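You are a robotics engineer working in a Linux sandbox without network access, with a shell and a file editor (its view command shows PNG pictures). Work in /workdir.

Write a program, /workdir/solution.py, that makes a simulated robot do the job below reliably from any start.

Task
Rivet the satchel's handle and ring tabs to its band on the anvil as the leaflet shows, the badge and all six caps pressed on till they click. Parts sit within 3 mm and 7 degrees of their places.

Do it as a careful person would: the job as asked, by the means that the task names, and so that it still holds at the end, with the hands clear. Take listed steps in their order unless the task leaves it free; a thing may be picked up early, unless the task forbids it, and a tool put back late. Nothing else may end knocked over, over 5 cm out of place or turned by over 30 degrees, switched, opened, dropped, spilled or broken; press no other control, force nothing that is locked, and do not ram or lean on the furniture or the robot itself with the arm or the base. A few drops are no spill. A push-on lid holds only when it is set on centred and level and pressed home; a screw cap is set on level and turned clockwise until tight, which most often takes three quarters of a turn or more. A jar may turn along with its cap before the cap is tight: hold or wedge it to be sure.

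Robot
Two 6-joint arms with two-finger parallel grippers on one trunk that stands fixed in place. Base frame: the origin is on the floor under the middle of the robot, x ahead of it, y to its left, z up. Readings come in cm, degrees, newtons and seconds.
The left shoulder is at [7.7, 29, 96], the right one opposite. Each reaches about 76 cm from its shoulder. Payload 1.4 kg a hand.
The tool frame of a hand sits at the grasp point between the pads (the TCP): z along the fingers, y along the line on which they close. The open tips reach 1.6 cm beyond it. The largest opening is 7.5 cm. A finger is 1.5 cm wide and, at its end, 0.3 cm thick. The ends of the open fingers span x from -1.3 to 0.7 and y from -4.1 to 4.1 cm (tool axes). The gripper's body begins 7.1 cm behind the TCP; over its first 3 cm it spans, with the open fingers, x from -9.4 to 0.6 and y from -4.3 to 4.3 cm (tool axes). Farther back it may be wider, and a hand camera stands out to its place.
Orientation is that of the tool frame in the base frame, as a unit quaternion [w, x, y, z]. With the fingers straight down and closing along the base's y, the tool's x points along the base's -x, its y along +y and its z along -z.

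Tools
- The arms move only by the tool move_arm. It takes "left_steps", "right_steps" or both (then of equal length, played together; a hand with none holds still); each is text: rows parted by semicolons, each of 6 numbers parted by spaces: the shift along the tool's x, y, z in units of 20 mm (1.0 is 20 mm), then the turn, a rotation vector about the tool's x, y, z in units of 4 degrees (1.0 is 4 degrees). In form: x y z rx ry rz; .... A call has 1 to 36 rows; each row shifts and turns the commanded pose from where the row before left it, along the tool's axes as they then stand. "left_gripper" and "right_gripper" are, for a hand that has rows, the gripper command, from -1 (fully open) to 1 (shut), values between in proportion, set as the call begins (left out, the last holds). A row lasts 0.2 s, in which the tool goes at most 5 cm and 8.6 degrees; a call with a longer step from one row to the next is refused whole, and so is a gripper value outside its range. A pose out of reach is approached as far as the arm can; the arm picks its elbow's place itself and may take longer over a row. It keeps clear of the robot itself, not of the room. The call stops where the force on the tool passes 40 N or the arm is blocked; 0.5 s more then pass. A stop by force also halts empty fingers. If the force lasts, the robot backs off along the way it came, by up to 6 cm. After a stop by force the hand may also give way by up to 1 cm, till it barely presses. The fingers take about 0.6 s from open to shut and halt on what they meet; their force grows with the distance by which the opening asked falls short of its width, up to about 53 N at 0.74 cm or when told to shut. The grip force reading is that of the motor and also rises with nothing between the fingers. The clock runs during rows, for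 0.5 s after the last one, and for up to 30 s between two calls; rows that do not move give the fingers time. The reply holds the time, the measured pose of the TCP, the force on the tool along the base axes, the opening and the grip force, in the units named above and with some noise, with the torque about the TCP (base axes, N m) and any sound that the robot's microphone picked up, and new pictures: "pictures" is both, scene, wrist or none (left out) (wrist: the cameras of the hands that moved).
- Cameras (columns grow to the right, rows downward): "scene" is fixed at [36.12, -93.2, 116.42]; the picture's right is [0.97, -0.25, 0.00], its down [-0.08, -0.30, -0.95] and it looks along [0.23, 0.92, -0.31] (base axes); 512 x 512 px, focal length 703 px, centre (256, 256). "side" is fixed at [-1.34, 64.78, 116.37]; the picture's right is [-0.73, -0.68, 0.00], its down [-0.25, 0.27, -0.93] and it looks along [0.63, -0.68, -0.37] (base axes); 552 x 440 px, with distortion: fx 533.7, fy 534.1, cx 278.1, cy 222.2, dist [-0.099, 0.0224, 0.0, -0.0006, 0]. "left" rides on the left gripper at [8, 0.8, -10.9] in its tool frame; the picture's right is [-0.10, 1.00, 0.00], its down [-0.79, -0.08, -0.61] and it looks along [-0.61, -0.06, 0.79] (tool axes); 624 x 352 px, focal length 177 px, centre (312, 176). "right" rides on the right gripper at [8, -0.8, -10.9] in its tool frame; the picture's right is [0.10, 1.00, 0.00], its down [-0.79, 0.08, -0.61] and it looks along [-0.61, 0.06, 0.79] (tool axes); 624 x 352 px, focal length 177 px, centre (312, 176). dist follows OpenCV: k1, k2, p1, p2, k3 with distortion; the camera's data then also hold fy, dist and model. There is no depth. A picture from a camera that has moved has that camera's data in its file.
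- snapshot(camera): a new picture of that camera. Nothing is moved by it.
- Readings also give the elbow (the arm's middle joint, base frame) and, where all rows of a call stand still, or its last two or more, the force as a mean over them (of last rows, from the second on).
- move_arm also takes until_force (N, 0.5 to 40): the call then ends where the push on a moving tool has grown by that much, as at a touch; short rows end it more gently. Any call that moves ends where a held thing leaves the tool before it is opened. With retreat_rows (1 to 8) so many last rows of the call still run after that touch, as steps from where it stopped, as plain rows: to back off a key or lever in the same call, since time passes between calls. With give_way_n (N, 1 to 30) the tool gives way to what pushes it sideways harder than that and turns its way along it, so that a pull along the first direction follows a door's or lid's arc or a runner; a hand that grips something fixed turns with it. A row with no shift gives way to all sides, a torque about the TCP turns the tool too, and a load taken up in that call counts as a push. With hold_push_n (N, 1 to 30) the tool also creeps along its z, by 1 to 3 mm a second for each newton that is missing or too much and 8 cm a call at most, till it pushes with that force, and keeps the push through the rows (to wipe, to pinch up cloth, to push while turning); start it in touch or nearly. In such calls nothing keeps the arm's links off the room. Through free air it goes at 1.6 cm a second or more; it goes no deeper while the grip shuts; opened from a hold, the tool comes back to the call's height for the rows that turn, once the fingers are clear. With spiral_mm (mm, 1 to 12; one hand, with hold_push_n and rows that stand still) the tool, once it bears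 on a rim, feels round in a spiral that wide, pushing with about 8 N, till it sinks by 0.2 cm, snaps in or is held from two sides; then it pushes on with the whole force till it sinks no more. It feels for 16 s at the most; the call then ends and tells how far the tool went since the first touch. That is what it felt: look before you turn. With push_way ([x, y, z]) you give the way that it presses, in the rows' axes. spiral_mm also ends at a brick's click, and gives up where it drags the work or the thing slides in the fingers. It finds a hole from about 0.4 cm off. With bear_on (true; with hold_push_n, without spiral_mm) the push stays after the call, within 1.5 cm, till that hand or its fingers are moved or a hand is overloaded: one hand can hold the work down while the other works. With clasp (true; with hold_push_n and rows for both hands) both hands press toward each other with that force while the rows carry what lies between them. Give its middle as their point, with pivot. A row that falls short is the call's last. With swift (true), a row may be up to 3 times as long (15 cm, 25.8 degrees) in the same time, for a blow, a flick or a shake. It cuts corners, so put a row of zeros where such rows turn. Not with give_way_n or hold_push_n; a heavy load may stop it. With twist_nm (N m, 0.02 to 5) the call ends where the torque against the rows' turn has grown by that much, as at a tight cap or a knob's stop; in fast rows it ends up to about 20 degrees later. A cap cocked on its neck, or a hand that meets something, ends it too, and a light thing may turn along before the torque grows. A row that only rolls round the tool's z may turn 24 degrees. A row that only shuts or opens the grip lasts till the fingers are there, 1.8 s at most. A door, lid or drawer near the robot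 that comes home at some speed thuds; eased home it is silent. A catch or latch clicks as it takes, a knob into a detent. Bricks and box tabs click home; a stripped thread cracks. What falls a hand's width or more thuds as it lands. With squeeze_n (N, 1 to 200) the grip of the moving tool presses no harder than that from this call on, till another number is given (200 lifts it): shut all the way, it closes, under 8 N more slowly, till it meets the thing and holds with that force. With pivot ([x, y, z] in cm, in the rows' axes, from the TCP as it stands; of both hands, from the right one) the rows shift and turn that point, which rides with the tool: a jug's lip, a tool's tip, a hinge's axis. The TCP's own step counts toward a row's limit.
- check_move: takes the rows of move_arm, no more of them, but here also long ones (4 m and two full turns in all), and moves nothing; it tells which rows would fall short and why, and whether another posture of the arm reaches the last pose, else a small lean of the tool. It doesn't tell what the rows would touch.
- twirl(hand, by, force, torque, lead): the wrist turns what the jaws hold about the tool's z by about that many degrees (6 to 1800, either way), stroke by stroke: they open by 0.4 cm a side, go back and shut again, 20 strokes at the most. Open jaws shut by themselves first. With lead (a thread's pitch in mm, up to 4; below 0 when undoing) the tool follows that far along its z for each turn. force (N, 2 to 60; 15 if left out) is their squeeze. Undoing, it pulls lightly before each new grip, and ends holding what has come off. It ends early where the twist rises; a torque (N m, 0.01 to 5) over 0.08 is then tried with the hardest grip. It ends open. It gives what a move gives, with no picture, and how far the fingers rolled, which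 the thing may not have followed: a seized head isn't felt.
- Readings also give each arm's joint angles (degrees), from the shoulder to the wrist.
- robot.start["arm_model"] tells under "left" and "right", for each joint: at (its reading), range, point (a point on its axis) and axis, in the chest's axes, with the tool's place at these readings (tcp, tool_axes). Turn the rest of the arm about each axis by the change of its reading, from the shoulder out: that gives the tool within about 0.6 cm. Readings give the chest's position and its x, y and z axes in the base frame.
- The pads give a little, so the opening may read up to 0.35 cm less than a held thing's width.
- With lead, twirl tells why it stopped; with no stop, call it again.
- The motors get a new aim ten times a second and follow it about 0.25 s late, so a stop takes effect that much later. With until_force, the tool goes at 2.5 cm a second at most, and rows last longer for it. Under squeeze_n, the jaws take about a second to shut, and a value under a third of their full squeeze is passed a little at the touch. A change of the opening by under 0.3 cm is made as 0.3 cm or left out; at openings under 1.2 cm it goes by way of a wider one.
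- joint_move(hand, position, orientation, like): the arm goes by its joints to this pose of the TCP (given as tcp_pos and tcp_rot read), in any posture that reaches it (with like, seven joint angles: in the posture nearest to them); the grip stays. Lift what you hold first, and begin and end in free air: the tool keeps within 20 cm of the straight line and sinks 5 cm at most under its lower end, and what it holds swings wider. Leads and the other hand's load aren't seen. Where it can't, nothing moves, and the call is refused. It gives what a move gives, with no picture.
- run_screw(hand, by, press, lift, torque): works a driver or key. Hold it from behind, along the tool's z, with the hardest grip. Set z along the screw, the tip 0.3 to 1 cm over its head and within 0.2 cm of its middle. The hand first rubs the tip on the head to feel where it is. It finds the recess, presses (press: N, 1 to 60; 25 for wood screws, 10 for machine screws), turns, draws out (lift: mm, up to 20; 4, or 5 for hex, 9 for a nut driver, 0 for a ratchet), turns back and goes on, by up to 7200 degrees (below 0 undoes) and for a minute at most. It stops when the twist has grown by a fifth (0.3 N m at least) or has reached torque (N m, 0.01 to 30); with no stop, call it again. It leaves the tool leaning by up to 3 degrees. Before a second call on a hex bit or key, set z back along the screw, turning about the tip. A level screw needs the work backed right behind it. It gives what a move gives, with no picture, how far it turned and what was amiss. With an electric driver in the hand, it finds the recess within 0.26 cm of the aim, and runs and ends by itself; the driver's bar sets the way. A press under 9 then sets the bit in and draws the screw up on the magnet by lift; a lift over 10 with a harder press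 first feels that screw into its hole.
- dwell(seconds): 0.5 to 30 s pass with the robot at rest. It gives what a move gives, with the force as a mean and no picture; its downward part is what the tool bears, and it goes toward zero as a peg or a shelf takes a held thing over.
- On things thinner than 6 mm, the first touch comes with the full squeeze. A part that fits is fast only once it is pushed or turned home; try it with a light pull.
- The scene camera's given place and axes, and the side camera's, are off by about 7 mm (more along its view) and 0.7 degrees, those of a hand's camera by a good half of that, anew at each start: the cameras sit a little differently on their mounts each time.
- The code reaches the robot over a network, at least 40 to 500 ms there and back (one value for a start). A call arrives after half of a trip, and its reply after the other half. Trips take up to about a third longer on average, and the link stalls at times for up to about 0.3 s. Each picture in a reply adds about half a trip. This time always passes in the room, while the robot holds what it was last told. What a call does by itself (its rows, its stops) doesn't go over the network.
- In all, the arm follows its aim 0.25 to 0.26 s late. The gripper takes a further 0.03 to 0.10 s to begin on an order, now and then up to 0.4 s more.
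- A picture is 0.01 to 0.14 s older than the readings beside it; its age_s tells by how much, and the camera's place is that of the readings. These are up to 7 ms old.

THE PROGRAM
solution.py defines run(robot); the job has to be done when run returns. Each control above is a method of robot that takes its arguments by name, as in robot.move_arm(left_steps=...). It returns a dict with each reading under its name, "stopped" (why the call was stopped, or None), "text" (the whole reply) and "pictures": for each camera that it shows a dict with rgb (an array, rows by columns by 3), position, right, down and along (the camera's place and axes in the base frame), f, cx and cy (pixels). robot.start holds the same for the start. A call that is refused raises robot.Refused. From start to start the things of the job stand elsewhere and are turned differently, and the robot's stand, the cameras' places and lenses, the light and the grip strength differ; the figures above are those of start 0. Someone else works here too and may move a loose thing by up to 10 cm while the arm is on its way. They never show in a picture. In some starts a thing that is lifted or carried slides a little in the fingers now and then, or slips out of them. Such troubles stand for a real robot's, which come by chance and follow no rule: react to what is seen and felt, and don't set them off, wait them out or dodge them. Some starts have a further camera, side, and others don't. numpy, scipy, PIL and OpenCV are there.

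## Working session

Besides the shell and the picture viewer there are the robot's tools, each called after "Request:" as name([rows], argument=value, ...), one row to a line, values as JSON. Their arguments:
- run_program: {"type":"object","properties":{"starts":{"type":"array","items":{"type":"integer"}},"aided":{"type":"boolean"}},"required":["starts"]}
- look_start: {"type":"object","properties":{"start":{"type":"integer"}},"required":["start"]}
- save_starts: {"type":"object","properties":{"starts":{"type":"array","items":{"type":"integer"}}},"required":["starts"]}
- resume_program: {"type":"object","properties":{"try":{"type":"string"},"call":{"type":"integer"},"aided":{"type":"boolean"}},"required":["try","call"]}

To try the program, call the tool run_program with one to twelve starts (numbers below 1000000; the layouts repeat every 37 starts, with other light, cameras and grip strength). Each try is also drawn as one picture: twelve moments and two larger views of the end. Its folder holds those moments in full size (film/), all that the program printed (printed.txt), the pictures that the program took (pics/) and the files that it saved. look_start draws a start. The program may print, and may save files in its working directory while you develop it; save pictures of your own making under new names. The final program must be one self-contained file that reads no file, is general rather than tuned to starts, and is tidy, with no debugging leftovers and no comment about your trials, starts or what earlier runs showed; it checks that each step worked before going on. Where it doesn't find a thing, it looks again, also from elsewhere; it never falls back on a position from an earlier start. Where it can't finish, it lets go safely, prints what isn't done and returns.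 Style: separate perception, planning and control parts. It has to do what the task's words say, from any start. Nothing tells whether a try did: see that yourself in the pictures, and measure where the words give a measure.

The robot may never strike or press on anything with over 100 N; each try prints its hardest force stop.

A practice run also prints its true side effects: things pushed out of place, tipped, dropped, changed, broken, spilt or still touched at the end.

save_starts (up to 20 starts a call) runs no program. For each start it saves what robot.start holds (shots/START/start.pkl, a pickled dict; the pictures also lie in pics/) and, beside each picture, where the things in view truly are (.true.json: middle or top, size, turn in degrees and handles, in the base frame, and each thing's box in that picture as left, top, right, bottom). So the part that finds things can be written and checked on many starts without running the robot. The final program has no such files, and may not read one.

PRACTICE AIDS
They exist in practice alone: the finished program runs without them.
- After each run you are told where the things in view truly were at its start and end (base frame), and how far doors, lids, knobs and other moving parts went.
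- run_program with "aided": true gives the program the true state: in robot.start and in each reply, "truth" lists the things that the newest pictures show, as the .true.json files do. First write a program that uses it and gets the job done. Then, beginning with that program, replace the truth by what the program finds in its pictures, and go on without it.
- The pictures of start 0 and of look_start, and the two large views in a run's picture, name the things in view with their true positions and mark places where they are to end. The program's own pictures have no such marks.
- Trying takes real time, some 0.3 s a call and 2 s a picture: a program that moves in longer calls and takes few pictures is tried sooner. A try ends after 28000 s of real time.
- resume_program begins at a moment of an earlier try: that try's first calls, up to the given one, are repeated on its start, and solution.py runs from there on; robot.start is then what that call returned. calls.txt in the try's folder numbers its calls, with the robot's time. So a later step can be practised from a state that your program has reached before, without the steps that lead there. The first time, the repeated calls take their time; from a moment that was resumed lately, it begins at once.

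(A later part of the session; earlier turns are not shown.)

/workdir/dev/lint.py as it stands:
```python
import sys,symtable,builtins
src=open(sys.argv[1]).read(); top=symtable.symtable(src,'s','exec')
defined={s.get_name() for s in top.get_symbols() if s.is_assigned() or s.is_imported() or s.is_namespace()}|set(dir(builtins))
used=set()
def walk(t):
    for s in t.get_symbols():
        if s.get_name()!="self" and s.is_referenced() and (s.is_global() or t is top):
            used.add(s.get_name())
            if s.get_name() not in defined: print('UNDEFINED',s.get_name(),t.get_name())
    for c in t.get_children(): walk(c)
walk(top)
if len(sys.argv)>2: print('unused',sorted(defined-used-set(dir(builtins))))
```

```bash
cd /workdir && cat src/50_hands.py
```

```text
class Astray(Trouble):
    """Parts are not where, or not what, they were thought to be."""

    def __init__(self, bodies, place):
        super().__init__("a %s is not where it should be" % bodies[0].shape.name)
        self.bodies, self.place = bodies, place


class Hands:
    """Takes parts up and sets them down, with the pictures guiding the arms."""

    SQUEEZE, FIRM_SQUEEZE, TOUCH = 30, 50, 3.6  # the forces of grips and of a dab, in N
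    PRESSES = (20, 25, 29, 33, 36, 39)

    def __init__(self, robot):
        self.arms = {hand: Arm(robot, hand) for hand in ("right", "left")}
        self.arm = self.arms["left"]
        self.scene = self.planner = self.watch = None
        self.held = self.transfer = self.width = None
        self.hold = None  # the pose of the held part in the tool frame since it last slid

    @property
    def snaps(self):
        return sum(arm.snaps for arm in self.arms.values())

    def headroom(self):
        """The height above which the way is free, and the corners of the hand and its load."""
        floor = TABLE + 10 if self.scene is None else max(self.scene.top(), TABLE + 4) + 2
        load = [apply(self.held.pose, self.held.shape.corners)] if self.held else []
        return floor, np.vstack([gripper(LOOKING).corners, *load])

    def go(self, target, **options):
        self.arm.travel(target, *self.headroom(), **options)

    def park(self):
        self.go(station(self.arm.eye, *PARKED))

    def use(self, eye):
        """Makes this eye's arm the working one, and takes the other out of its way."""
        if self.arm.eye is not eye:
            self.park()
        self.arm = self.arms[eye.hand]
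        return self.arm

    def can_go(self, eye, *targets):
        return self.use(eye).can_travel(targets, *self.headroom())

    def first_possible(self, transfers):
        """The first of the transfers that the robot would let its arm make, or None."""
        refused = []
        for transfer in itertools.takewhile(lambda _: len(refused) < 40, itertools.islice(transfers, 400)):
            targets = np.array([transfer.start, transfer.goal]) @ transfer.grasp.fingers
            if all(eye is not transfer.eye or abs(targets - other)[:, :3, :3].max() > 0.2
                   or abs(targets - other).max() > 3 for eye, other in refused):
                if self.can_go(transfer.eye, *targets):
                    return transfer
                refused.append((transfer.eye, targets))
        return None

    def tour(self):
        """Views of the whole table from well above it."""
        views = []
        for arm in self.arms.values():
            self.use(arm.eye)
            for stop in TOUR:
                self.go(station(arm.eye, *stop), rest=4, opening=7.5, look=True)
                views.append(arm.view())
        return views

    def see(self, trust=1.0):
        view = self.watch.add(self.arm.view())
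        self.arm.drift = self.arm.drift + trust * (view.slack - self.arm.drift)
        keep(view, self)  #D
        return view

    def visit(self, target, unsure=(), **options):
        """Goes to the target and has a first look from there."""
        self.go(target, look=True, **options)
        self.watch = Watch(self.scene, unsure)
        return self.see()

    def look_round(self, place, count, unsure=()):
        """Up to so many near views of a place, from different sides."""
        views, self.watch = [], Watch(self.scene, unsure)
        for _ in range(count):
            options = heapq.merge(*(self.planner.view_poses(arm.eye, place, views, 3 * (arm is not self.arm))
                                    for arm in self.arms.values()), key=lambda option: option[0])
            for _, eye, target in itertools.islice(options, 30):
                if self.can_go(eye, target):
                    self.go(target, opening=LOOKING, look=True)
                    views.append(self.see())
                    break
        return views

    def pick(self, body, transfer):
        arm, grasp = self.use(transfer.eye), transfer.grasp
        body.pose = transfer.start

        def above(height):
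            return shifted(body.pose @ grasp.fingers, height * Z)

        def gap():
            return clearance(gripper(round(grasp.opening, 1)), above(0), self.scene.standing(body))

        planned_gap = gap()
        views = [self.visit(above(3), [body], opening=grasp.opening)]
        refind(body, views, self.scene.bodies())
        if body.shape in ROUND: print('  gold %.2f' % gold_match(body, views), describe(reidentify(body, views, self.scene.standing(body))))  #D
        print(' seen', twist_between(transfer.start, body.pose), body.fits, TR(arm, body))  #D
        if belies(views[0], body, self.scene.bodies(), 7):
            raise Astray([body], transfer.start[:3, 3])
        arm.reach(above(2), 1)
        arm.reach(above(1.2), 0.6, look=True)
        views.append(self.see())
        refine(body, views, self.scene.bodies(), (2, 1.5))
        if gap() < min(0.05, planned_gap - 0.08):
            raise Trouble("there is no room for the fingers at the %s" % body.shape.name)
        arm.reach(above(0.5), 0.5)
        arm.reach(above(0), 0.4)
        miss = arm.settle(above(0), 0.12)
        print(' at grasp err', twist_between(above(0), arm.fingers), arm.force)  #D
        if miss > 0.5:
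            raise Trouble("the fingers do not get down to the %s" % body.shape.name)
        self.shut_on(body, grasp)
        self.transfer = transfer
        arm.lift(2.5)
        self.check_grip()

    def shut_on(self, body, grasp):
        """Shuts the fingers on a part and finds how it sits between them."""
        arm = self.arm
        squeeze = self.FIRM_SQUEEZE if body.shape is HANDLE else self.SQUEEZE
        arm.grip(0, squeeze, look=True)
        if body.shape is POST and arm.opening > grasp.width + 0.3:  # on the head instead of the shaft
            print(' shut on head', arm.opening)  #D
            arm.grip(grasp.opening)
            arm.lift(0.7)
            arm.grip(0, squeeze, look=True)
        print(' shut w %.2f of %.2f' % (arm.opening, grasp.width), said(arm))  #D
        view, stood = self.see(), body.pose
        held = inverse(view.fingers) @ stood
        body.pose, body.holder = shifted(held, -apply(held, grasp.point_in_part)[1] * Y), arm.eye
        track_shutting(body, view, self.scene.bodies())
        print('  in hand', twist_between(held, body.pose), 'w', self.arm.opening, terr(self.arm, body, view))  #D
        if not 0.75 * grasp.width - 0.1 < arm.opening < grasp.width + 0.3 or belies(view, body, self.scene.bodies(), 40):
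            body.pose, body.holder = stood, None
            arm.grip(grasp.opening)
            raise Astray([body], body.place)
        if body in self.scene.loose:
            body.berth = stood
        self.held, self.hold, self.width = body, body.pose, arm.opening

    def check_grip(self):
        """Makes sure that the part is still between the fingers."""
        if self.arm.opening < 0.5 * self.width:
            body, self.held = self.held, None
            print('LOST', body.shape.name, self.arm.opening, self.arm.fingers[:3, 3], said(self.arm), TR(self.arm, body))  #D
            raise Astray([body], self.arm.fingers[:3, 3])

    def check_hold(self, view):
        """Finds how the part sits between the fingers now."""
        self.check_grip()
        body = self.held
        body.pose = self.hold
        track(body, view, self.scene.bodies())
        print('  in hand', body.fits, twist_between(self.hold, body.pose), 'w', self.arm.opening, terr(self.arm, body, view))  #D
        if norm(apply(body.pose, body.shape.outermost) - apply(self.hold, body.shape.outermost)).max() > 0.15:
            self.hold = body.pose

    def carrying(self, goal):
        """The pose of the fingers that brings the held part to the goal."""
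        body, transfer = self.held, self.transfer
        fingers = goal @ inverse(body.pose)
        if body.shape in ROUND:
            spin = turn_of(transfer.goal @ transfer.grasp.fingers @ inverse(fingers)) @ goal[:3, 2]
            fingers = goal @ pose(turn=spin * Z) @ inverse(body.pose)
        return fingers

    def carry(self, aside=0 * Z):
        """Brings the held part to well above its goal."""
        self.check_hold(self.visit(self.carrying(shifted(self.transfer.goal, 3 * Z + aside))))

    def come_down(self, goal, height):
        """Brings the held part down to this height over goal() in short steps, learning the arm's lag."""
        for step, extra in enumerate((1.0, 0.6, 0.3, 0.0)):
            self.arm.reach(self.carrying(shifted(goal(), (height + extra) * Z)), max(1 / (step + 1), 0.4), look=step == 2)
            if step == 2:
                self.check_hold(self.see())

    def dab(self, goal, gain, sink=0.0):
        """Sets the held part down lightly at the goal, or as much lower as it may sink, and learns
        this share of the miss; tells whether the part came to rest there. A post or cap hides its
        place, so only the other parts are looked at."""
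        arm, target, look = self.arm, self.carrying(goal), self.held.shape not in ROUND
        smooth = arm.touch(shifted(target, -sink * Z), goal[:3, 3], self.TOUCH - 4.5 * sink, 0.3 + sink, look=look)
        self.check_grip()
        miss = twist_between(target, arm.fingers)
        arm.allow_for(gain * miss * smooth)
        if look:
            self.watch = Watch(self.scene)
            self.check_hold(self.see(0.5))
        print('   dab', miss[:3], 'seen', twist_between(goal, (VV[-1] if look else arm).fingers @ self.held.pose), 'h %.2f' % self.height(), arm.force.round(1), *said(arm))  #D
        return smooth and norm(miss[:2]) < 0.6

    def height(self):
        """How high the held part is by the joints' readings alone, which tell small changes best."""
        return apply(self.arm.eye.fingers(self.arm.joints), self.hold[:3, 3])[2]

    def count_level(self, level):
        """Counts the held part as slid along the line of sight until it is at this height; a picture
        tells least how far off it is."""
        fingers, body = self.arm.fingers, self.held
        rise = level - apply(fingers, body.place)[2]
        ray = unit(apply(fingers, body.place) - (fingers @ inverse(self.arm.eye.grip))[:3, 3])
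        shift = ray * np.clip(rise, -0.6, 0.6) * ray[2] / (ray[2] ** 2 + 0.17)
        self.hold = body.pose = shifted(body.pose, (*shift[:2], rise) @ fingers[:3, :3])
        print('   levelled', shift, terr(self.arm, self.held, VV[-1]))  #D

    def feel_round(self, entry, sink, has_entered, first):
        """Dabs along a stretch of a spiral round entry(); tells whether the held part has entered."""
        for attempt in range(first, first + 8):
            offset = 0.035 * np.sqrt(attempt) * np.array([np.cos(2.4 * attempt), np.sin(2.4 * attempt), 0])
            if not self.dab(shifted(entry(), offset), max(0.25, 0.6 / (1 + 0.5 * (attempt - first))), sink):
                break
            if has_entered():
                print('  DABS', self.held.shape.name, self.arm.hand, attempt + 1)  #D
                return True
        return False

    def thread(self, entry, ends):
        """Feels for the posts' tips at entry() until these ends of the held part are well over them."""
        def has_entered():
            errors = apply(self.arm.fingers @ self.held.pose, ends) - apply(entry(), ends)
            print('    ends', errors.ravel())  #D
            return errors[:, 2].max() < -0.25

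        for first in range(0, 32, 8):
            self.come_down(entry, 0.4)
            if self.feel_round(entry, 0.45, has_entered, first):
                return
        raise Trouble("the %s does not go over its posts" % self.held.shape.name)

    def insert(self, entry, depth, enough):
        """Feels for entry(), a hole of this depth, until the held part sinks by enough. If the hole
        is shallow, a dab beside it tells first how high the part stands when it has missed."""
        def has_entered():
            misses.append(self.height())
            return enough < np.median(misses[:-1]) - misses[-1] < 2 * depth

        place, shallow = entry()[:3, 3], depth < 0.3
        outward = unit((place - self.arm.kinematics.base) * [1, 1, 0])
        beside = 0.45 * shallow * outward * (1 if outward @ (self.scene.anvil.place - place) > 0.5 else -1)
        for first in range(0, 32, 8):
            self.come_down(lambda: shifted(entry(), beside), 0.4)
            if shallow:
                if not self.dab(shifted(entry(), beside), 0.6):
                    continue
                self.count_level(place[2])
            misses = [self.height() + place[2] - apply(self.arm.fingers, self.held.place)[2]]
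            if self.feel_round(entry, depth + 0.05, has_entered, first):
                return
        raise Trouble("the %s does not go into its place" % self.held.shape.name)

    def press_held(self):
        """Presses the held part on where it stands, harder each time; tells whether it has snapped."""
        arm = self.arm
        target = arm.fingers
        for force in self.PRESSES:
            snapped = arm.press(target, apply(target, self.held.place), force)
            moved = twist_between(target, arm.fingers)
            if snapped or arm.reply["stopped"] or norm(moved[:3]) > 0.5:
                break
        print('  SNAPHELD', self.held.shape.name, snapped, force, 'tilt %.0f' % angle_between(target[:3, 2], -Z), 'r %.0f' % norm((target[:3, 3] - arm.kinematics.base)[:2]), 'w', arm.opening, moved)  #D
        return snapped

    def let_go(self):
        arm, body = self.arm, self.held
        body.pose, body.holder, self.held = arm.fingers @ body.pose, None, None
        arm.reach(shifted(arm.fingers, 0.1 * Z), opening=self.width + 0.9, rest=3)
        arm.lift(3)

    def set_down(self):
        """Lets the held part go at its goal, where that needs no fitting."""
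        body, goal = self.held, self.transfer.goal
        self.come_down(lambda: goal, 0.1)
        self.arm.settle(self.carrying(shifted(goal, 0.05 * Z)), 0.4, 0.06, 4)
        self.let_go()
        body.pose = levelled(body.pose, goal)

    def press_home(self, body):
        """Presses on a part with the fingertips, harder each time; tells whether it has snapped."""
        push = self.first_possible(self.planner.transfers(body.pose, [body.pose], pushes_on(body.shape),
                                                          self.scene.standing(body)))
        if push is None:
            raise Trouble("no hand gets at the %s" % body.shape.name)
        arm = self.arm
        print('PUSH', plan_text(body, push), 'r %.0f' % norm((body.place - arm.kinematics.base)[:2]))  #D

        def above(height):
            return shifted(push.goal @ push.grasp.fingers, body.place - push.goal[:3, 3] + height * Z)

        self.visit(above(2.5), opening=0.35, squeeze_n=200)
        for step, height in enumerate((1.6, 1.1, 0.7)):
            arm.reach(above(height), 1 / (step + 1), look=step == 1)
            if step == 1:
                self.see()
        top = body.place + body.shape.corners[:, 2].max() * Z
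        for _ in range(6):
            arm.touch(above(0), top, self.TOUCH)
            error = twist_between(above(0), arm.fingers)
            print('   on top', error[:3], arm.force, arm.opening)  #D
            if norm(error[:2]) < 0.15:
                break
            arm.allow_for(0.5 * error)
        if norm(error[:3]) > 0.45 or arm.opening > 0.8:
            raise Trouble("the fingertips do not get onto the %s" % body.shape.name)
        target = shifted(above(0), error[:3])
        for force in self.PRESSES:
            snapped = arm.press(target, top, force)
            if snapped or arm.reply["stopped"] or norm(twist_between(target, arm.fingers)[:3]) > 0.35:
                break
        print('  SNAP', body.shape.name, snapped, force)  #D
        arm.lift(2.5)
        return snapped
```

```bash
cd /workdir && cat src/60_job.py; cat dev/harness.py; cat dev/dbg.py
```

```text
# =============================================================================================
# The job
# =============================================================================================

POST_TIP = POST_LENGTH - DIMPLE_DEPTH  # above the anvil's top

# How far a part sinks unforced when it has found its place, and how much of that proves it.
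SINKINGS = {POST: (DIMPLE_DEPTH, 0.11), BADGE: (0.16, 0.07), CAP: (0.4, 0.2)}


class Job:
    """Fills the slots in the leaflet's order, and checks each step before the next."""

    PATIENCE = 14  # tries and recoveries for one step

    def __init__(self, robot):
        self.hands = Hands(robot)
        self.snaps = 0  # how many had been heard when the last step was done
        self.steps = leaflet_steps()
        self.slots = [slot for step in self.steps for slot in step]
        self.scene = self.planner = None

    # ---- Knowing where the parts are

    def survey(self):
        views = self.hands.tour()
        self.scene = self.hands.scene = read_scene(views)
        self.planner = self.hands.planner = Planner(self.scene, [arm.eye for arm in self.hands.arms.values()])
        for place in self.planner.sweep_places():
            views += self.hands.look_round(self.planner.lookout(place), 2)
        self.scene.hints = []
        take_stock(self.scene, views)
        recalibrate(self.scene, views)
        dump(dict(sc=self.scene, V=views), 'survey.pkl'); stock(self)  #D
        self.search(self.scene.anvil.place)

    def complete(self):
        return (all(self.scene.count(shape) >= count for shape, (count, _) in LARGE_PARTS.items())
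                and self.scene.count(*ROUND) >= 2 * len(POST_PLACES))

    def search(self, place):
        """Looks for the missing parts, first round a place and then farther off, until all are found."""
        places = [place, *sorted(self.planner.sweep_places(), key=lambda other: norm(other - place))]
        views, visited = [], []
        while places and len(visited) < 12 and not self.complete():
            hints = [hint for hint in self.scene.hints if all(norm((hint - spot)[:2]) > 4 for spot in visited)]
            visited.append(hints[0] if hints else places.pop(0))
            views += self.hands.look_round(self.planner.lookout(visited[-1]), 3)
            take_stock(self.scene, views)
        if not self.complete():
            take_stock(self.scene, views + self.hands.tour())
        stock(self)  #D
        self.scene.hints = []
        self.examine_doubtful()

    def examine(self, body):
        """Looks closely at a loose post or cap, to be sure what it is and how it lies."""
        views = self.hands.look_round(apply(body.pose, body.shape.middle), 3, [body])
        self.scene.forget(body)
        if not views:
            return
        score, found = reidentify(body, views, self.scene.standing())
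        print('EXAMINED', describe((0, body)), '->', describe((score, found)), TR(self.hands.arm, found))  #D
        if score > 0.5:
            found.examined = True
            self.scene.loose.append(found)

    def examine_doubtful(self):
        """Examines the fallen posts and caps, and the last found of a kind of which there seem too many."""
        for body in [body for body in self.scene.loose if body.shape in ROUND and tilt_of(body.pose) > 35]:
            if not body.examined:
                self.examine(body)
        for body in self.scene.loose[::-1]:
            if body.shape in ROUND and not body.examined and self.scene.count(body.shape) > len(POST_PLACES):
                self.examine(body)

    # ---- Moving the parts

    def relay(self, body, transfers):
        """Moves a part to another place on the table."""
        transfer = self.hands.first_possible(transfers)
        if transfer is None:
            raise Trouble("no hand gets at a %s" % body.shape.name)
        print('RELAY', plan_text(body, transfer), 'tilt %.0f -> %.0f' % (tilt_of(body.pose), tilt_of(transfer.goal)))  #D
        self.hands.pick(body, transfer)
        self.release_slot(body)
        self.deposit()

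    def deposit(self):
        """Sets the held part down at its goal on the table, and sees how it has come to rest."""
        body = self.hands.held
        self.hands.carry()
        self.hands.set_down()
        if body.shape in ROUND:
            self.examine(body)

    def put_away(self):
        """Lays the held part aside."""
        hands, transfer = self.hands, self.hands.transfer
        hands.check_grip()
        self.release_slot(hands.held)
        options = self.planner.returns(hands.held, transfer.start, [transfer.grasp])
        transfer.goal = transfer.start
        hands.transfer = hands.first_possible(option for option in options if option.eye is transfer.eye) or transfer
        self.deposit()

    def release_slot(self, body):
        """Counts a part as loose."""
        self.scene.forget(body)
        self.scene.loose.append(body)
        for slot in self.slots:
            if slot.part is body:
                slot.part, slot.done = None, False

    def shift(self, body, goals):
        """Stands a fallen part up, or moves an upright one to where it gets to the goals more easily."""
        self.relay(body, self.planner.rightings(body) if tilt_of(body.pose) > 35 else self.planner.stopovers(body, goals))

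    def clear_anvil(self):
        for _ in range(6):
            for body in self.planner.in_the_way()[:1]:
                self.shift(body, [goal for slot in self.slots if slot.shape is body.shape for goal in slot.goals(self.scene)])

    def take_for(self, slot):
        """Takes up the part that suits the slot best, after moving it about if need be."""
        goals = slot.goals(self.scene)
        for attempt in range(5):
            parts = [slot.part] if slot.part else [body for body in self.scene.loose if body.shape is slot.shape]
            upright = [body for body in parts if tilt_of(body.pose) <= 35]
            if not parts:
                self.search(self.scene.anvil.place)
            elif not upright:
                self.shift(parts[0], goals)
            else:
                costs = self.planner.prospects([body.pose for body in upright], goals, grasps_of(slot.shape))
                upright = [upright[k] for k in np.argsort(costs)[:3]]
                options = heapq.merge(*(self.planner.deliveries(body, goals) for body in upright), key=lambda t: t.cost)
                transfer = self.hands.first_possible(options)
                if transfer is None or transfer.cost > (30 if slot.shape is BADGE else 9):
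                    stopover = next(self.planner.stopovers(upright[0], goals), None)
                    if transfer is None or attempt < 2 and stopover and stopover.cost + 4 < transfer.cost:
                        self.shift(upright[0], goals)
                        continue
                body = next(body for body in upright if body.pose is transfer.start)
                print('PLAN', str(slot)[4:25], plan_text(body, transfer))  #D
                self.hands.pick(body, transfer)
                return self.release_slot(body)
        raise Trouble("no %s can be taken up" % slot.shape.name)

    def fit(self, slot):
        """Puts the held part in its slot and lets it go."""
        hands, body, anvil = self.hands, self.hands.held, self.scene.anvil.pose

        def above(height):
            return lambda: shifted(slot.home(self.scene, hands.transfer.goal), height * Z)

        hands.carry(-2.5 * anvil[:3, 1] * (slot.shape in (STRIP, BAND)))
        if slot.shape in SINKINGS:
            depth, enough = SINKINGS[slot.shape]
            hands.insert(above(depth), depth, enough)
            if slot.shape is CAP:
                hands.press_held()
        else:
            hands.thread(above(POST_TIP - slot.height), slot.ends)
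            hands.arm.reach(hands.carrying(above({STRIP: 0.6, BAND: 0.4}.get(slot.shape, 0.1))()))
        hands.let_go()
        self.scene.loose.remove(body)
        self.scene.placed.append(body)
        slot.part = body

    # ---- Checking

    def look_at(self, slots):
        """Near views of the parts of neighbouring slots, or of both ends of a long one."""
        middle = np.mean([slot.along for slot in slots])
        places = [(middle, 3)] if slots[0].shape.radius < 5 else [(-9.6, 2), (9.6, 2)]
        views = [view for along, count in places for view in self.hands.look_round(
            self.scene.on_anvil(along, slots[0].height + 0.5)[:3, 3], count, [slot.part for slot in slots])]
        if not views:
            raise Trouble("%s cannot be looked at" % slots[0])
        return views

    def inspect(self, slots, views):
        """Returns those of the slots whose parts do not sit well."""
        homes = [slot.home(self.scene, slot.part.pose) for slot in slots]
        for slot, home in zip(slots, homes):
            slot.part.pose = home
        askew, lost = [], []
        for slot, home in zip(slots, homes):
            there = measure(slot.part, home, views, self.scene.bodies())
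            print(' RESULT', str(slot)[4:25], 'q %.2f' % slot.part.match, twist_between(home, slot.part.pose), TR(self.hands.arm, slot.part), 'call', self.hands.arm.robot.n)  #D
            if not there:
                lost.append(slot.part)
            elif sits_well(slot.part, home, slot.ends):
                measure_level(slot.part, home, views, self.scene.bodies())
            else:
                askew.append(slot)
        if lost:
            raise Astray(lost, homes[0][:3, 3])
        return askew

    def posts_stand(self, slot, views):
        """Whether all the posts show through the holes of this slot's part."""
        posts = [anchor.part for anchor in slot.anchors]
        for post in posts:
            measure_level(post, post.pose, views, self.scene.bodies())
        print(' POSTS', [gleams(post, views) for post in posts])  #D
        return all(gleams(post, views) for post in posts)

    # ---- The steps

    def try_step(self, slots):
        """Fills the slots, or mends those whose parts do not sit well; marks them if they are done."""
        first = slots[0]
        if first.shape is STRIP:
            self.clear_anvil()
        for slot in slots:
            if slot.part is None:
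                self.take_for(slot)
                self.fit(slot)
        views = self.look_at(slots)
        askew = self.inspect(slots, views)
        if first.shape is STRIP and (askew or not self.posts_stand(first, views)):
            self.relay(first.part, self.planner.returns(first.part, first.part.pose, grasps_of(STRIP)))
            raise Trouble("the strip does not go over the posts")
        if first.proud and self.hands.snaps == self.snaps and not askew:
            self.hands.press_home(first.part)
        if self.hands.snaps > self.snaps if first.proud else not askew:
            first.part.pose = shifted(first.part.pose, -first.proud * Z)
            self.snaps = self.hands.snaps
            for slot in slots:
                slot.done = True
            print('STEP DONE', slots[0], 'call', self.hands.arm.robot.n, 'real %.0f' % (_time.time() - T0))  #D
        else:
            for slot in askew:
                self.take_for(slot)
                self.fit(slot)

    def recover(self, trouble):
        """Frees the hand, finds what has gone astray, and has bare posts checked again."""
        print('TROUBLE', trouble, 'call', self.hands.arm.robot.n)  #D
        self.hands.arm.lift(3)
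        if isinstance(trouble, Astray):
            for body in trouble.bodies:
                self.release_slot(body)
                self.scene.forget(body)
        if self.hands.held:
            self.put_away()
        if not any(slot.shape is STRIP and slot.part for slot in self.slots):
            for slot in self.slots:
                slot.done = False
        if isinstance(trouble, Astray):
            self.search(trouble.place)

    def work(self):
        self.survey()
        trouble, setbacks = None, collections.Counter()
        while not all(slot.done for slot in self.slots):
            step = next(step for step in self.steps if not all(slot.done for slot in step))
            try:
                if trouble:
                    self.recover(trouble)
                else:
                    self.try_step(step)
                trouble = None
            except Trouble as new:
                trouble = new
            setbacks[step[0]] += not step[0].done
            if setbacks[step[0]] > self.PATIENCE:
                raise trouble or Trouble("%s does not stay in its place" % step[0])

    def leave(self):
        """Lets go of what is held and takes the hands away."""
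        for _ in range(3):
            with contextlib.suppress(Trouble):
                self.hands.arm.lift(3)
                if self.hands.held:
                    self.put_away()
                return self.hands.park()


def run(robot):
    robot = Recorder(robot)  #D
    job = Job(robot)
    try:
        job.work()
    except Trouble as trouble:
        print("Stopped: %s." % trouble)
    except Exception: print(_tb.format_exc())  #D
    dump(dict(job=job), 'end.pkl')  #D
    job.leave()
    for slot in job.slots:
        if not slot.done:
            print("Not done: %s." % slot)

# ---- dev harness ----
import pickle as _pk, os as _os, time as _time, traceback as _tb, glob as _glob
np.set_printoptions(precision=2,suppress=True,linewidth=200)
LIMIT=1100
class Recorder:
    def __init__(s, robot, n0=0):
        s.r = robot; s.start = robot.start; s.Refused = robot.Refused; s.n=n0
    def __getattr__(s, name):
        if name.startswith('__'): raise AttributeError(name)
        f = getattr(s.r, name)
        def call(**k):
            s.n+=1
            if s.n==LIMIT: raise RuntimeError('call limit')
            o = f(**k)
            with open('log.txt','a') as g: _b.print('##',s.n,name,{a:b for a,b in k.items() if 'steps' not in a},'\n'+o['text'],file=g)
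            for l in o['text'].split('\n'):
                if l.startswith('heard'): print('    HEARD',l,'call',s.n)
            return o
        return call
def _shapes(): return {k:v for k,v in globals().items() if isinstance(v,Shape) and k.isupper()}
class _P(_pk.Pickler):
    def persistent_id(s,o):
        if isinstance(o,Shape):
            for k,v in _shapes().items():
                if v is o: return ('shape',k)
        if isinstance(o,type) and globals().get(o.__name__) is o and o.__module__==Eye.__module__: return ('class',o.__name__)
        if isinstance(o,Recorder): return ('robot',)
        if isinstance(o,np.ndarray) and o.shape[:2]==(352,624):
            if o.dtype!=np.uint8: return ('none',)
            return ('png',id(o),cv2.imencode('.png',o)[1].tobytes())
        if isinstance(o,np.ndarray) and o.size>300000: return ('none',)
def dump(obj,f): _P(open(f,'wb')).dump(obj)
def load(f,robot=None):
    class U(_pk.Unpickler):
        def persistent_load(s,p):
            if p[0] in('shape','class'): return globals()[p[1]]
            if p[0]=='png': return cv2.imdecode(np.frombuffer(p[2],np.uint8),-1)
            return robot if p[0]=='robot' else None
    return U(open(f,'rb')).load()

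def resume(robot,f):
    robot=Recorder(robot); S=load('/workdir/runs/'+f,robot); robot.n=S['n']; return robot,S
def reaching(arm,place,tilt,roll=0): return pointing(place,heading(np.asarray(place)-arm.kinematics.base),tilt)@pose(turn=roll*Z)
def tips(F,x=0.0,h=0.0): return F@pose((-x,0,-(FINGER_END-h)))
def said(a): return [l for l in a.reply['text'].split('\n') if not l.startswith(('left','right','chest','time','stops so')) or 'reach' in l]
import builtins as _b
def dprint(*a,**k):
    with open('dev.txt','a') as f: _b.print(*a,file=f,**k)

def keep(view,hands):
    VV[:]=[view]; _os.makedirs('v',exist_ok=True)
    dump(dict(v=view,sc=hands.scene,held=hands.held,truth=hands.arm.reply.get('truth')),'v/%04d.pkl'%hands.arm.robot.n)
cv2.setNumThreads(1)
print=dprint; VV=[]
T0=_time.time()
_TN={'post':'rivet post','cap':'rivet cap','strip':'stiffening strip','band':'leather band','handle':'leather handle','ring tab':'ring tab','badge':'oval badge'}
def _truth(a,b,near):
    L=[t for t in a.reply.get('truth',[]) if t['name']==_TN[b.shape.name]]
    return min(L,key=lambda t:norm(np.array(t['centre'])-near)) if L else None
def TR(a,b):
    P=b.pose if b.holder is None else a.fingers@b.pose; t=_truth(a,b,P[:3,3])
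    return t and 'T %s y%d t%d'%(t['centre'],t['yaw'],t['tilt'])
def terr(a,b,v):
    P=outer_frame(v,b); m=apply(P,b.shape.middle); t=_truth(a,b,m)
    return t and 'T-est %s t%d/%d'%(np.array(t['centre'])-m,t['tilt'],tilt_of(P))
def describe(p): return '%s %s t%d %.2f'%(p[1].shape.name,p[1].place.round(1),tilt_of(p[1].pose),p[0])
def plan_text(b,t):
    G=t.start@t.grasp.fingers; E=t.goal@t.grasp.fingers
    return '%s %s->%s %s cost %.1f tilt %.0f->%.0f az %.0f->%.0f at %s'%(b.shape.name,b.place.round(1),t.goal[:3,3].round(1),t.eye.hand,t.cost,angle_between(G[:3,2],-Z),angle_between(E[:3,2],-Z),wrap(heading(G[:3,1])-90),wrap(heading(E[:3,1])-90),t.grasp.point_in_part.round(1))
def stock(job):
    print('STOCK',*['%s(%.1f,%.1f,%.1f%s)'%(b.shape.name,*b.place,' t%d'%tilt_of(b.pose) if tilt_of(b.pose)>5 else '') for b in job.scene.loose])
```

```bash
cd /workdir && cat tmp/kick.py; python3 tmp/kick.py 040 042 045 | cut -c1-260; ls runs | tail -30; cat tmp/lg.py; cat mk.sh
```

```text
import glob,sys,re
for d in sorted(sum([glob.glob('/workdir/runs/%s_start*'%r) for r in sys.argv[1:]],[])):
    T=open(d+'/log.txt').read().split('## ')[1:]
    for i,t in enumerate(T):
        if 'passed its lim' in t or 'blocked' in t:
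            L=t.split('\n'); print(d[-11:],L[0][:70],'|',[l[:230] for l in L if 'stopped' in l or 'heard' in l or 'stops so' in l])
/040_start0 402 move_arm {'pictures': 'wrist'}  | ['stops so far: 1, the hardest at 40 N', 'stopped in row 11 (right hand): the force on the tool passed its limit at 40 N (the readings are from after the stop); the commanded pose is now the measured one']
/040_start0 407 move_arm {'squeeze_n': 200}  | ['stops so far: 2, the hardest at 40 N', 'stopped in row 12 (right hand): the arm was blocked; the commanded pose is now the measured one']
/040_start0 444 move_arm {'squeeze_n': 200}  | ['stops so far: 3, the hardest at 40 N', 'stopped in row 12 (right hand): the arm was blocked (hand on something outside); the commanded pose is now the measured one']
/040_start0 573 move_arm {'squeeze_n': 200}  | ['stops so far: 4, the hardest at 40 N', 'stopped in row 11 (right hand): the arm was blocked (hand on something outside); the commanded pose is now the measured one']
/040_start0 659 move_arm {'squeeze_n': 200}  | ['stops so far: 5, the hardest at 40 N', 'stopped in row 12 (right hand): the arm was blocked; the commanded pose is now the measured one']
/040_start0 676 move_arm {'squeeze_n': 200}  | ['stops so far: 6, the hardest at 40 N', 'stopped in row 12 (right hand): the arm was blocked; the commanded pose is now the measured one']
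/040_start1 375 move_arm {}  | ['stops so far: 1, the hardest at 40 N', 'stopped in row 2 (left hand): the force on the tool passed its limit at 40 N (the readings are from after the stop); the commanded pose is now the measured one']
040_start13 354 move_arm {}  | ['stops so far: 1, the hardest at 40 N', 'stopped in row 14 (left hand): the force on the tool passed its limit at 40 N (the readings are from after the stop); the commanded pose is now the measured one']
040_start13 364 move_arm {'pictures': 'wrist'}  | ['stops so far: 2, the hardest at 40 N', 'stopped in row 10 (left hand): the force on the tool passed its limit at 40 N (the readings are from after the stop); the commanded pose is now the measured one']
040_start16 203 move_arm {'right_gripper': -0.33333333333333326, 'pictures': 'wris | ['stops so far: 1', "stopped in row 23 (right hand): the arm was blocked (arm near the robot's body); the commanded pose is now the measured one"]
040_start16 294 move_arm {}  | ['stops so far: 2, the hardest at 40 N', 'stopped in row 3 (right hand): the force on the tool passed its limit at 40 N (the readings are from after the stop); the commanded pose is now the measured one']
/040_start4 339 move_arm {'squeeze_n': 200}  | ['stops so far: 1', 'stopped in row 11 (right hand): the arm was blocked; the commanded pose is now the measured one']
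/040_start5 400 move_arm {}  | ['stops so far: 1, the hardest at 40 N', 'stopped in row 12 (left hand): the force on the tool passed its limit at 40 N (the readings are from after the stop); the commanded pose is now the measured one']
/040_start5 439 move_arm {}  | ['stops so far: 2, the hardest at 41 N', 'stopped in row 14 (left hand): the force on the tool passed its limit at 41 N (the readings are from after the stop); the commanded pose is now the measured one']
042_start16 421 move_arm {'pictures': 'wrist'}  | ['stops so far: 1, the hardest at 40 N', 'stopped in row 15 (left hand): the force on the tool passed its limit at 40 N (the readings are from after the stop); the commanded pose is now the measured one']
/042_start2 522 move_arm {'pictures': 'wrist'}  | ['stops so far: 1, the hardest at 40 N', 'stopped in row 2 (left hand): the force on the tool passed its limit at 40 N (the readings are from after the stop); the commanded pose is now the measured one']
/042_start5 365 move_arm {'pictures': 'wrist'}  | ['stops so far: 1, the hardest at 44 N', 'stopped in row 20 (left hand): the force on the tool passed its limit at 44 N (the readings are from after the stop); the commanded pose is now the measured one']
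045_start10 303 move_arm {}  | ['stops so far: 1, the hardest at 40 N', 'stopped in row 1 (right hand): the force on the tool passed its limit at 40 N (the readings are from after the stop); the commanded pose is now the measured one']
/045_start3 315 move_arm {'pictures': 'wrist'}  | ['stops so far: 1, the hardest at 40 N', 'stopped in row 12 (left hand): the force on the tool passed its limit at 40 N (the readings are from after the stop); the commanded pose is now the measured one']
/045_start3 327 move_arm {'pictures': 'wrist'}  | ['stops so far: 2, the hardest at 40 N', 'stopped in row 2 (left hand): the force on the tool passed its limit at 40 N (the readings are from after the stop); the commanded pose is now the measured one']
040_start3
040_start31
040_start4
040_start5
040_start8
040_start9
041_start0
041_start1
042_start0
042_start1
042_start16
042_start2
042_start21
042_start25
042_start3
042_start31
042_start4
042_start5
042_start8
042_start9
043_start0
043_start21
043_start8
044_start31
045_start10
045_start13
045_start15
045_start3
045_start6
045_start9
import sys,re
d,lo,hi,hand=sys.argv[1],int(sys.argv[2]),int(sys.argv[3]),sys.argv[4]
T=open('/workdir/runs/%s/log.txt'%d).read().split('## ')[1:]
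for t in T:
    n=int(t.split()[0])
    if lo<=n<=hi:
        L=t.split('\n'); g=lambda k:next((l.split(':',1)[1].strip() for l in L if l.startswith(k)),'')
        print(L[0][:90],'|',g('time_s'),g(hand+'_tcp_pos'),g(hand+'_ft_force'),g(hand+'_grip_width'),g(hand+'_grasp_force'),[l[:100] for l in L[1:] if l and not l.startswith(('left','right','chest','time','stops so'))])
#!/bin/sh
cd /workdir; cat src/*.py dev/harness.py dev/dbg.py "$@" > solution.py; python3 -m py_compile solution.py
python3 dev/lint.py solution.py
```

```bash
cd /workdir && ls start0/pics shots | head -80; ls dev tmp | head -150
```

```text
shots:
0
1
10
11
12
13
14
15
16
17
18
19
2
20
21
22
23
24
25
26
27
28
29
3
30
31
32
33
34
35
36
4
5
6
7
8
9

start0/pics:
000_left.json
000_left.png
000_right.json
000_right.png
000_scene.json
000_scene.png
000_side.json
000_side.png
dev:
asm.py
base.py
cal.py
closeups.py
dbg.py
dims.py
explore.py
harness.py
hop.py
kin.py
lint.py
mont.py
off.py
old_job.py
old_parts.py
rect.py
sfm.py
sub.py
sum.py
survey1.py
trunk.py
util.py
x1.py
x2.py
x3.py
x4.py
x5.py
x6.py
x7.py
x8.py
xlib.py

tmp:
C.pkl
D.pkl
D0.pkl
H.pkl
HH.pkl
R.pkl
a.png
a1.py
a2.py
a3.py
a4.py
a5.py
a6.py
a7.py
a8.py
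a9.py
an.py
b.png
b1.py
b2.py
b3.py
drift.py
e1.py
e2.py
e3.py
e4.py
e5.py
fd.py
ff.py
h1.py
h2.py
h3.py
h4.py
kick.py
lay.py
lay.txt
lay2.py
lg.py
lg2.py
m0.png
m1.png
m1.py
m2.png
m3.png
mk.py
mk2.py
mkH.py
o1
o1.txt
o2
o2.txt
p2.py
p3.py
p4.py
plan.py
pre.sh
ps.py
r1.py
res.py
s1.py
sc0.pkl
sc1.pkl
sc14.pkl
sc17.pkl
sc2.pkl
sc22.pkl
sc28.pkl
sc3.pkl
sc35.pkl
sc4.pkl
sc5.pkl
sc8.pkl
sl.py
src_ctx10a
src_ctx11a
src_ctx4
src_ctx5a
src_ctx6a
src_ctx7a
src_ctx8a
src_ctx9a
sum.py
t.py
t1.py
t2.py
t3.py
t4.py
t5.py
t6.py
t7.py
t8.py
t9.py
trunk.pkl
v.py
z1.py
```

```bash
cd /workdir && python3 tmp/lg.py 045_start10 294 306 right | cut -c1-330; grep -n "PLAN badge" -A45 runs/045_start10/dev.txt | cut -c1-220 | head -70
```

```text
294 move_arm {}  | 907.8 [35.77, -13.2, 79.11] [-0.3, -0.2, -1.3] 1.68 28.5 []
295 move_arm {'pictures': 'wrist'}  | 911.1 [42.73, -6.11, 81.9] [-0.1, 0.1, 0.7] 1.68 27.8 []
296 move_arm {}  | 913.5 [42.24, -6.2, 80.27] [-0.1, 0.2, 0.4] 1.68 27.6 []
297 move_arm {}  | 914.8 [42.11, -6.18, 79.87] [-0.4, -0.5, 1.3] 1.68 28.1 []
298 move_arm {'pictures': 'wrist'}  | 916.1 [42.13, -6.21, 79.61] [0.3, -0.3, 0.3] 1.68 28.1 []
299 move_arm {}  | 918.0 [42.17, -6.27, 79.21] [0.5, 0.0, 0.2] 1.68 27.9 []
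300 move_arm {'pictures': 'wrist'}  | 921.3 [42.16, -6.22, 78.88] [0.2, 0.0, 4.1] 1.68 28.1 []
301 move_arm {'pictures': 'wrist'}  | 925.7 [42.63, -5.85, 78.76] [0.2, 0.2, 4.4] 1.68 28.3 []
302 move_arm {'right_gripper': 0.31199999999999994}  | 927.9 [42.71, -5.89, 78.79] [1.0, 0.2, 0.6] 2.58 0.0 []
303 move_arm {}  | 928.7 [42.42, -5.86, 78.88] [-0.9, 0.1, -0.9] 2.58 0.0 ['stopped in row 1 (right hand): the force on the tool passed its limit at 40 N (the readings are from']
304 check_move {}  |      ['every row is in reach']
305 move_arm {}  | 930.3 [42.42, -5.87, 82.56] [0.2, -0.3, -0.3] 2.58 0.1 []
306 move_arm {'right_gripper': -0.33333333333333326, 'pictures': 'wrist'}  | 935.6 [46.41, -6.05, 81.31] [-0.3, -0.2, 0.4] 4.98 0.0 []
179:PLAN badge at 0.0 cm from  badge [ 35.8 -13.1  75.4]->[42.6 -6.  77.2] right cost 2.4 tilt 5->5 az 98->90 at [0.3 0.  0.1]
180- seen [ 0.01 -0.04 -0.   -0.   -0.   -0.2 ] [0.96] None
181-  belies 28 0.96
182- at grasp err [ 0.01 -0.11  0.   -0.07  0.02 -0.15] [-0.31 -0.33  0.22]
183- shut w 1.68 of 1.76 []
184-  in hand [ 0.01  0.11 -0.   -0.    0.   -0.03] w 1.68 None
185-  belies 24 0.96
186-  in hand [1.0] [-0.    0.   -0.    0.    0.23 -0.01] w 1.68 None
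187-  in hand [1.0] [-0.    0.   -0.    0.    0.18 -0.  ] w 1.68 None
188-  in hand [1.0] [-0.    0.   -0.    0.    0.16 -0.  ] w 1.68 None
189-   dab [-0.06 -0.03 -0.09] seen [-0.04  0.01 -0.03  0.03  0.08 -0.01] h 77.40 [ 0.6 -0.2  3.7]
190-   levelled [ 0.01 -0.04  0.05] None
191-  in hand [1.0] [ 0.   -0.    0.   -0.    0.13 -0.02] w 1.68 None
192-   dab [ 0.06  0.03 -0.13] seen [ 0.07  0.03 -0.12 -0.35 -0.12 -0.05] h 77.34 [0.2 0.8 3.8]
193-  DABS badge right 1
194- RESULT badge at 0.0 cm from  q 0.43 [-0.18 -0.02  0.62  7.48 22.15 19.33] None call 310
195:PLAN badge at 0.0 cm from  badge [42.2 -6.2 77.8]->[42.6 -6.  77.2] left cost 6.3 tilt 35->40 az -69->-90 at [-0.3  0.   0.5]
196- seen [-1.06 -1.03  0.    0.    0.    3.17] [0.24, 0.35, 0.29, 0.33] None
197-  belies 17 0.35
198-TROUBLE a badge is not where it should be call 313
199-  cand badge 1.4 []
200-  cand badge 0 [(array([ 16., -21.]), 0.87), (array([66., 44.]), 0.72), (array([68., 47.]), 0.68)]
201-  cand badge 1.4 []
202-  cand badge 0 [(array([ 16., -21.]), 0.87), (array([46., 39.]), 1.3), (array([34., 36.]), 0.99)]
203-ANVIL [42.56 -6.03 74.  ] 89.8 call 327 cpu 96 mem ['181384', '160704']
204-STOCK handle(57.0,-2.0,74.0) ring tab(33.6,-6.1,74.0) ring tab(34.1,0.8,74.0) cap(48.5,-15.3,73.9) cap(26.6,-31.0,74.0) cap(36.3,-30.2,75.2) cap(52.3,-18.4,73.9) cap(50.6,-22.2,74.0) cap(60.8,-21.7,74.0) badge(46.3,3
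205:PLAN badge at 0.0 cm from  badge [46.3 39.1 74. ]->[42.6 -6.  77.2] left cost 5.2 tilt 25->25 az 75->-90 at [0.3 0.  0.4]
206- seen [ 0.94  1.25  0.   -0.    0.   -8.96] [0.26, 0.42, 0.4, 0.25] None
207-  belies 20 0.35
208-TROUBLE a badge is not where it should be call 330
209-  cand badge 1.4 []
210-  cand badge 0 [(array([20., 34.]), 1.23), (array([17., 29.]), 1.03), (array([17., 32.]), 0.88)]
211-  cand badge 1.4 []
212-  cand badge 0 [(array([ 37., -34.]), 0.45), (array([65., 28.]), 0.71), (array([69., 39.]), 0.53)]
213-  cand badge 1.4 []
214-  cand badge 0 [(array([68., 37.]), 0.46), (array([62., 33.]), 0.7), (array([43., 41.]), 0.52)]
215-  cand badge 1.4 []
216-  cand badge 0 [(array([68., 37.]), 0.52), (array([43., 41.]), 0.52), (array([46., 42.]), 0.62)]
217-  cand badge 1.4 []
218-  cand badge 0 [(array([43., 41.]), 0.51), (array([46., 42.]), 0.62), (array([46., 38.]), 0.53)]
219-  cand badge 1.4 []
220-  cand badge 0 [(array([46., 42.]), 0.62), (array([43., 41.]), 0.52), (array([46., 38.]), 0.54)]
221-  cand badge 1.4 []
222-  cand badge 0 [(array([46., 42.]), 0.63), (array([43., 41.]), 0.52), (array([46., 38.]), 0.56)]
223-  cand badge 1.4 []
224-  cand badge 0 [(array([46., 42.]), 0.62), (array([43., 41.]), 0.54), (array([39., -6.]), 0.53)]
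225-  cand badge 1.4 []
226-  cand badge 0 [(array([46., 42.]), 0.62), (array([43., 41.]), 0.53), (array([39., -6.]), 0.53)]
227-  cand badge 1.4 []
228-  cand badge 0 [(array([46., 42.]), 0.62), (array([43., 41.]), 0.53), (array([39., -6.]), 0.54)]
229-  cand badge 1.4 []
230-  cand badge 0 [(array([39., -6.]), 0.58), (array([43., 41.]), 0.53), (array([46., 40.]), 0.63)]
231-ANVIL [42.56 -6.03 74.  ] 89.8 call 421 cpu 125 mem ['193640', '173812']
232-STOCK handle(57.0,-2.0,74.0) ring tab(33.6,-6.1,74.0) ring tab(34.1,0.8,74.0) cap(48.5,-15.3,73.9) cap(26.6,-31.0,74.0) cap(36.3,-30.2,75.2) cap(52.3,-18.4,73.9) cap(50.6,-22.2,74.0) cap(60.8,-21.7,74.0)
233-  cand badge 1.4 []
234-  cand badge 0 [(array([16., -8.]), 1.08), (array([ 17., -19.]), 1.21), (array([16., -9.]), 0.94)]
235-  cand badge 1.4 []
236-  cand badge 0 [(array([64., 40.]), 1.08), (array([39., -6.]), 0.59), (array([69., 47.]), 0.65)]
237-  cand badge 1.4 []
238-  cand badge 0 [(array([39., -6.]), 0.59), (array([46., 40.]), 0.94), (array([33., 36.]), 0.63)]
239-  cand badge 1.4 []
240-  cand badge 0 [(array([39., -6.]), 0.58), (array([46., 40.]), 0.94), (array([ 50., -21.]), 0.54)]
241-  cand badge 1.4 []
242-  cand badge 0 [(array([46., 40.]), 0.97), (array([39., -6.]), 0.55), (array([ 50., -21.]), 0.54)]
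243-  cand badge 1.4 []
244-  cand badge 0 [(array([39., -6.]), 0.56), (array([46., 40.]), 0.95), (array([33., 36.]), 0.74)]
245-  cand badge 1.4 []
246-  cand badge 0 [(array([39., -6.]), 0.56), (array([46., 40.]), 0.92), (array([62., 34.]), 0.74)]
247-  cand badge 1.4 []
248-  cand badge 0 [(array([39., -6.]), 0.56), (array([46., 40.]), 0.91), (array([47., 40.]), 0.76)]
```

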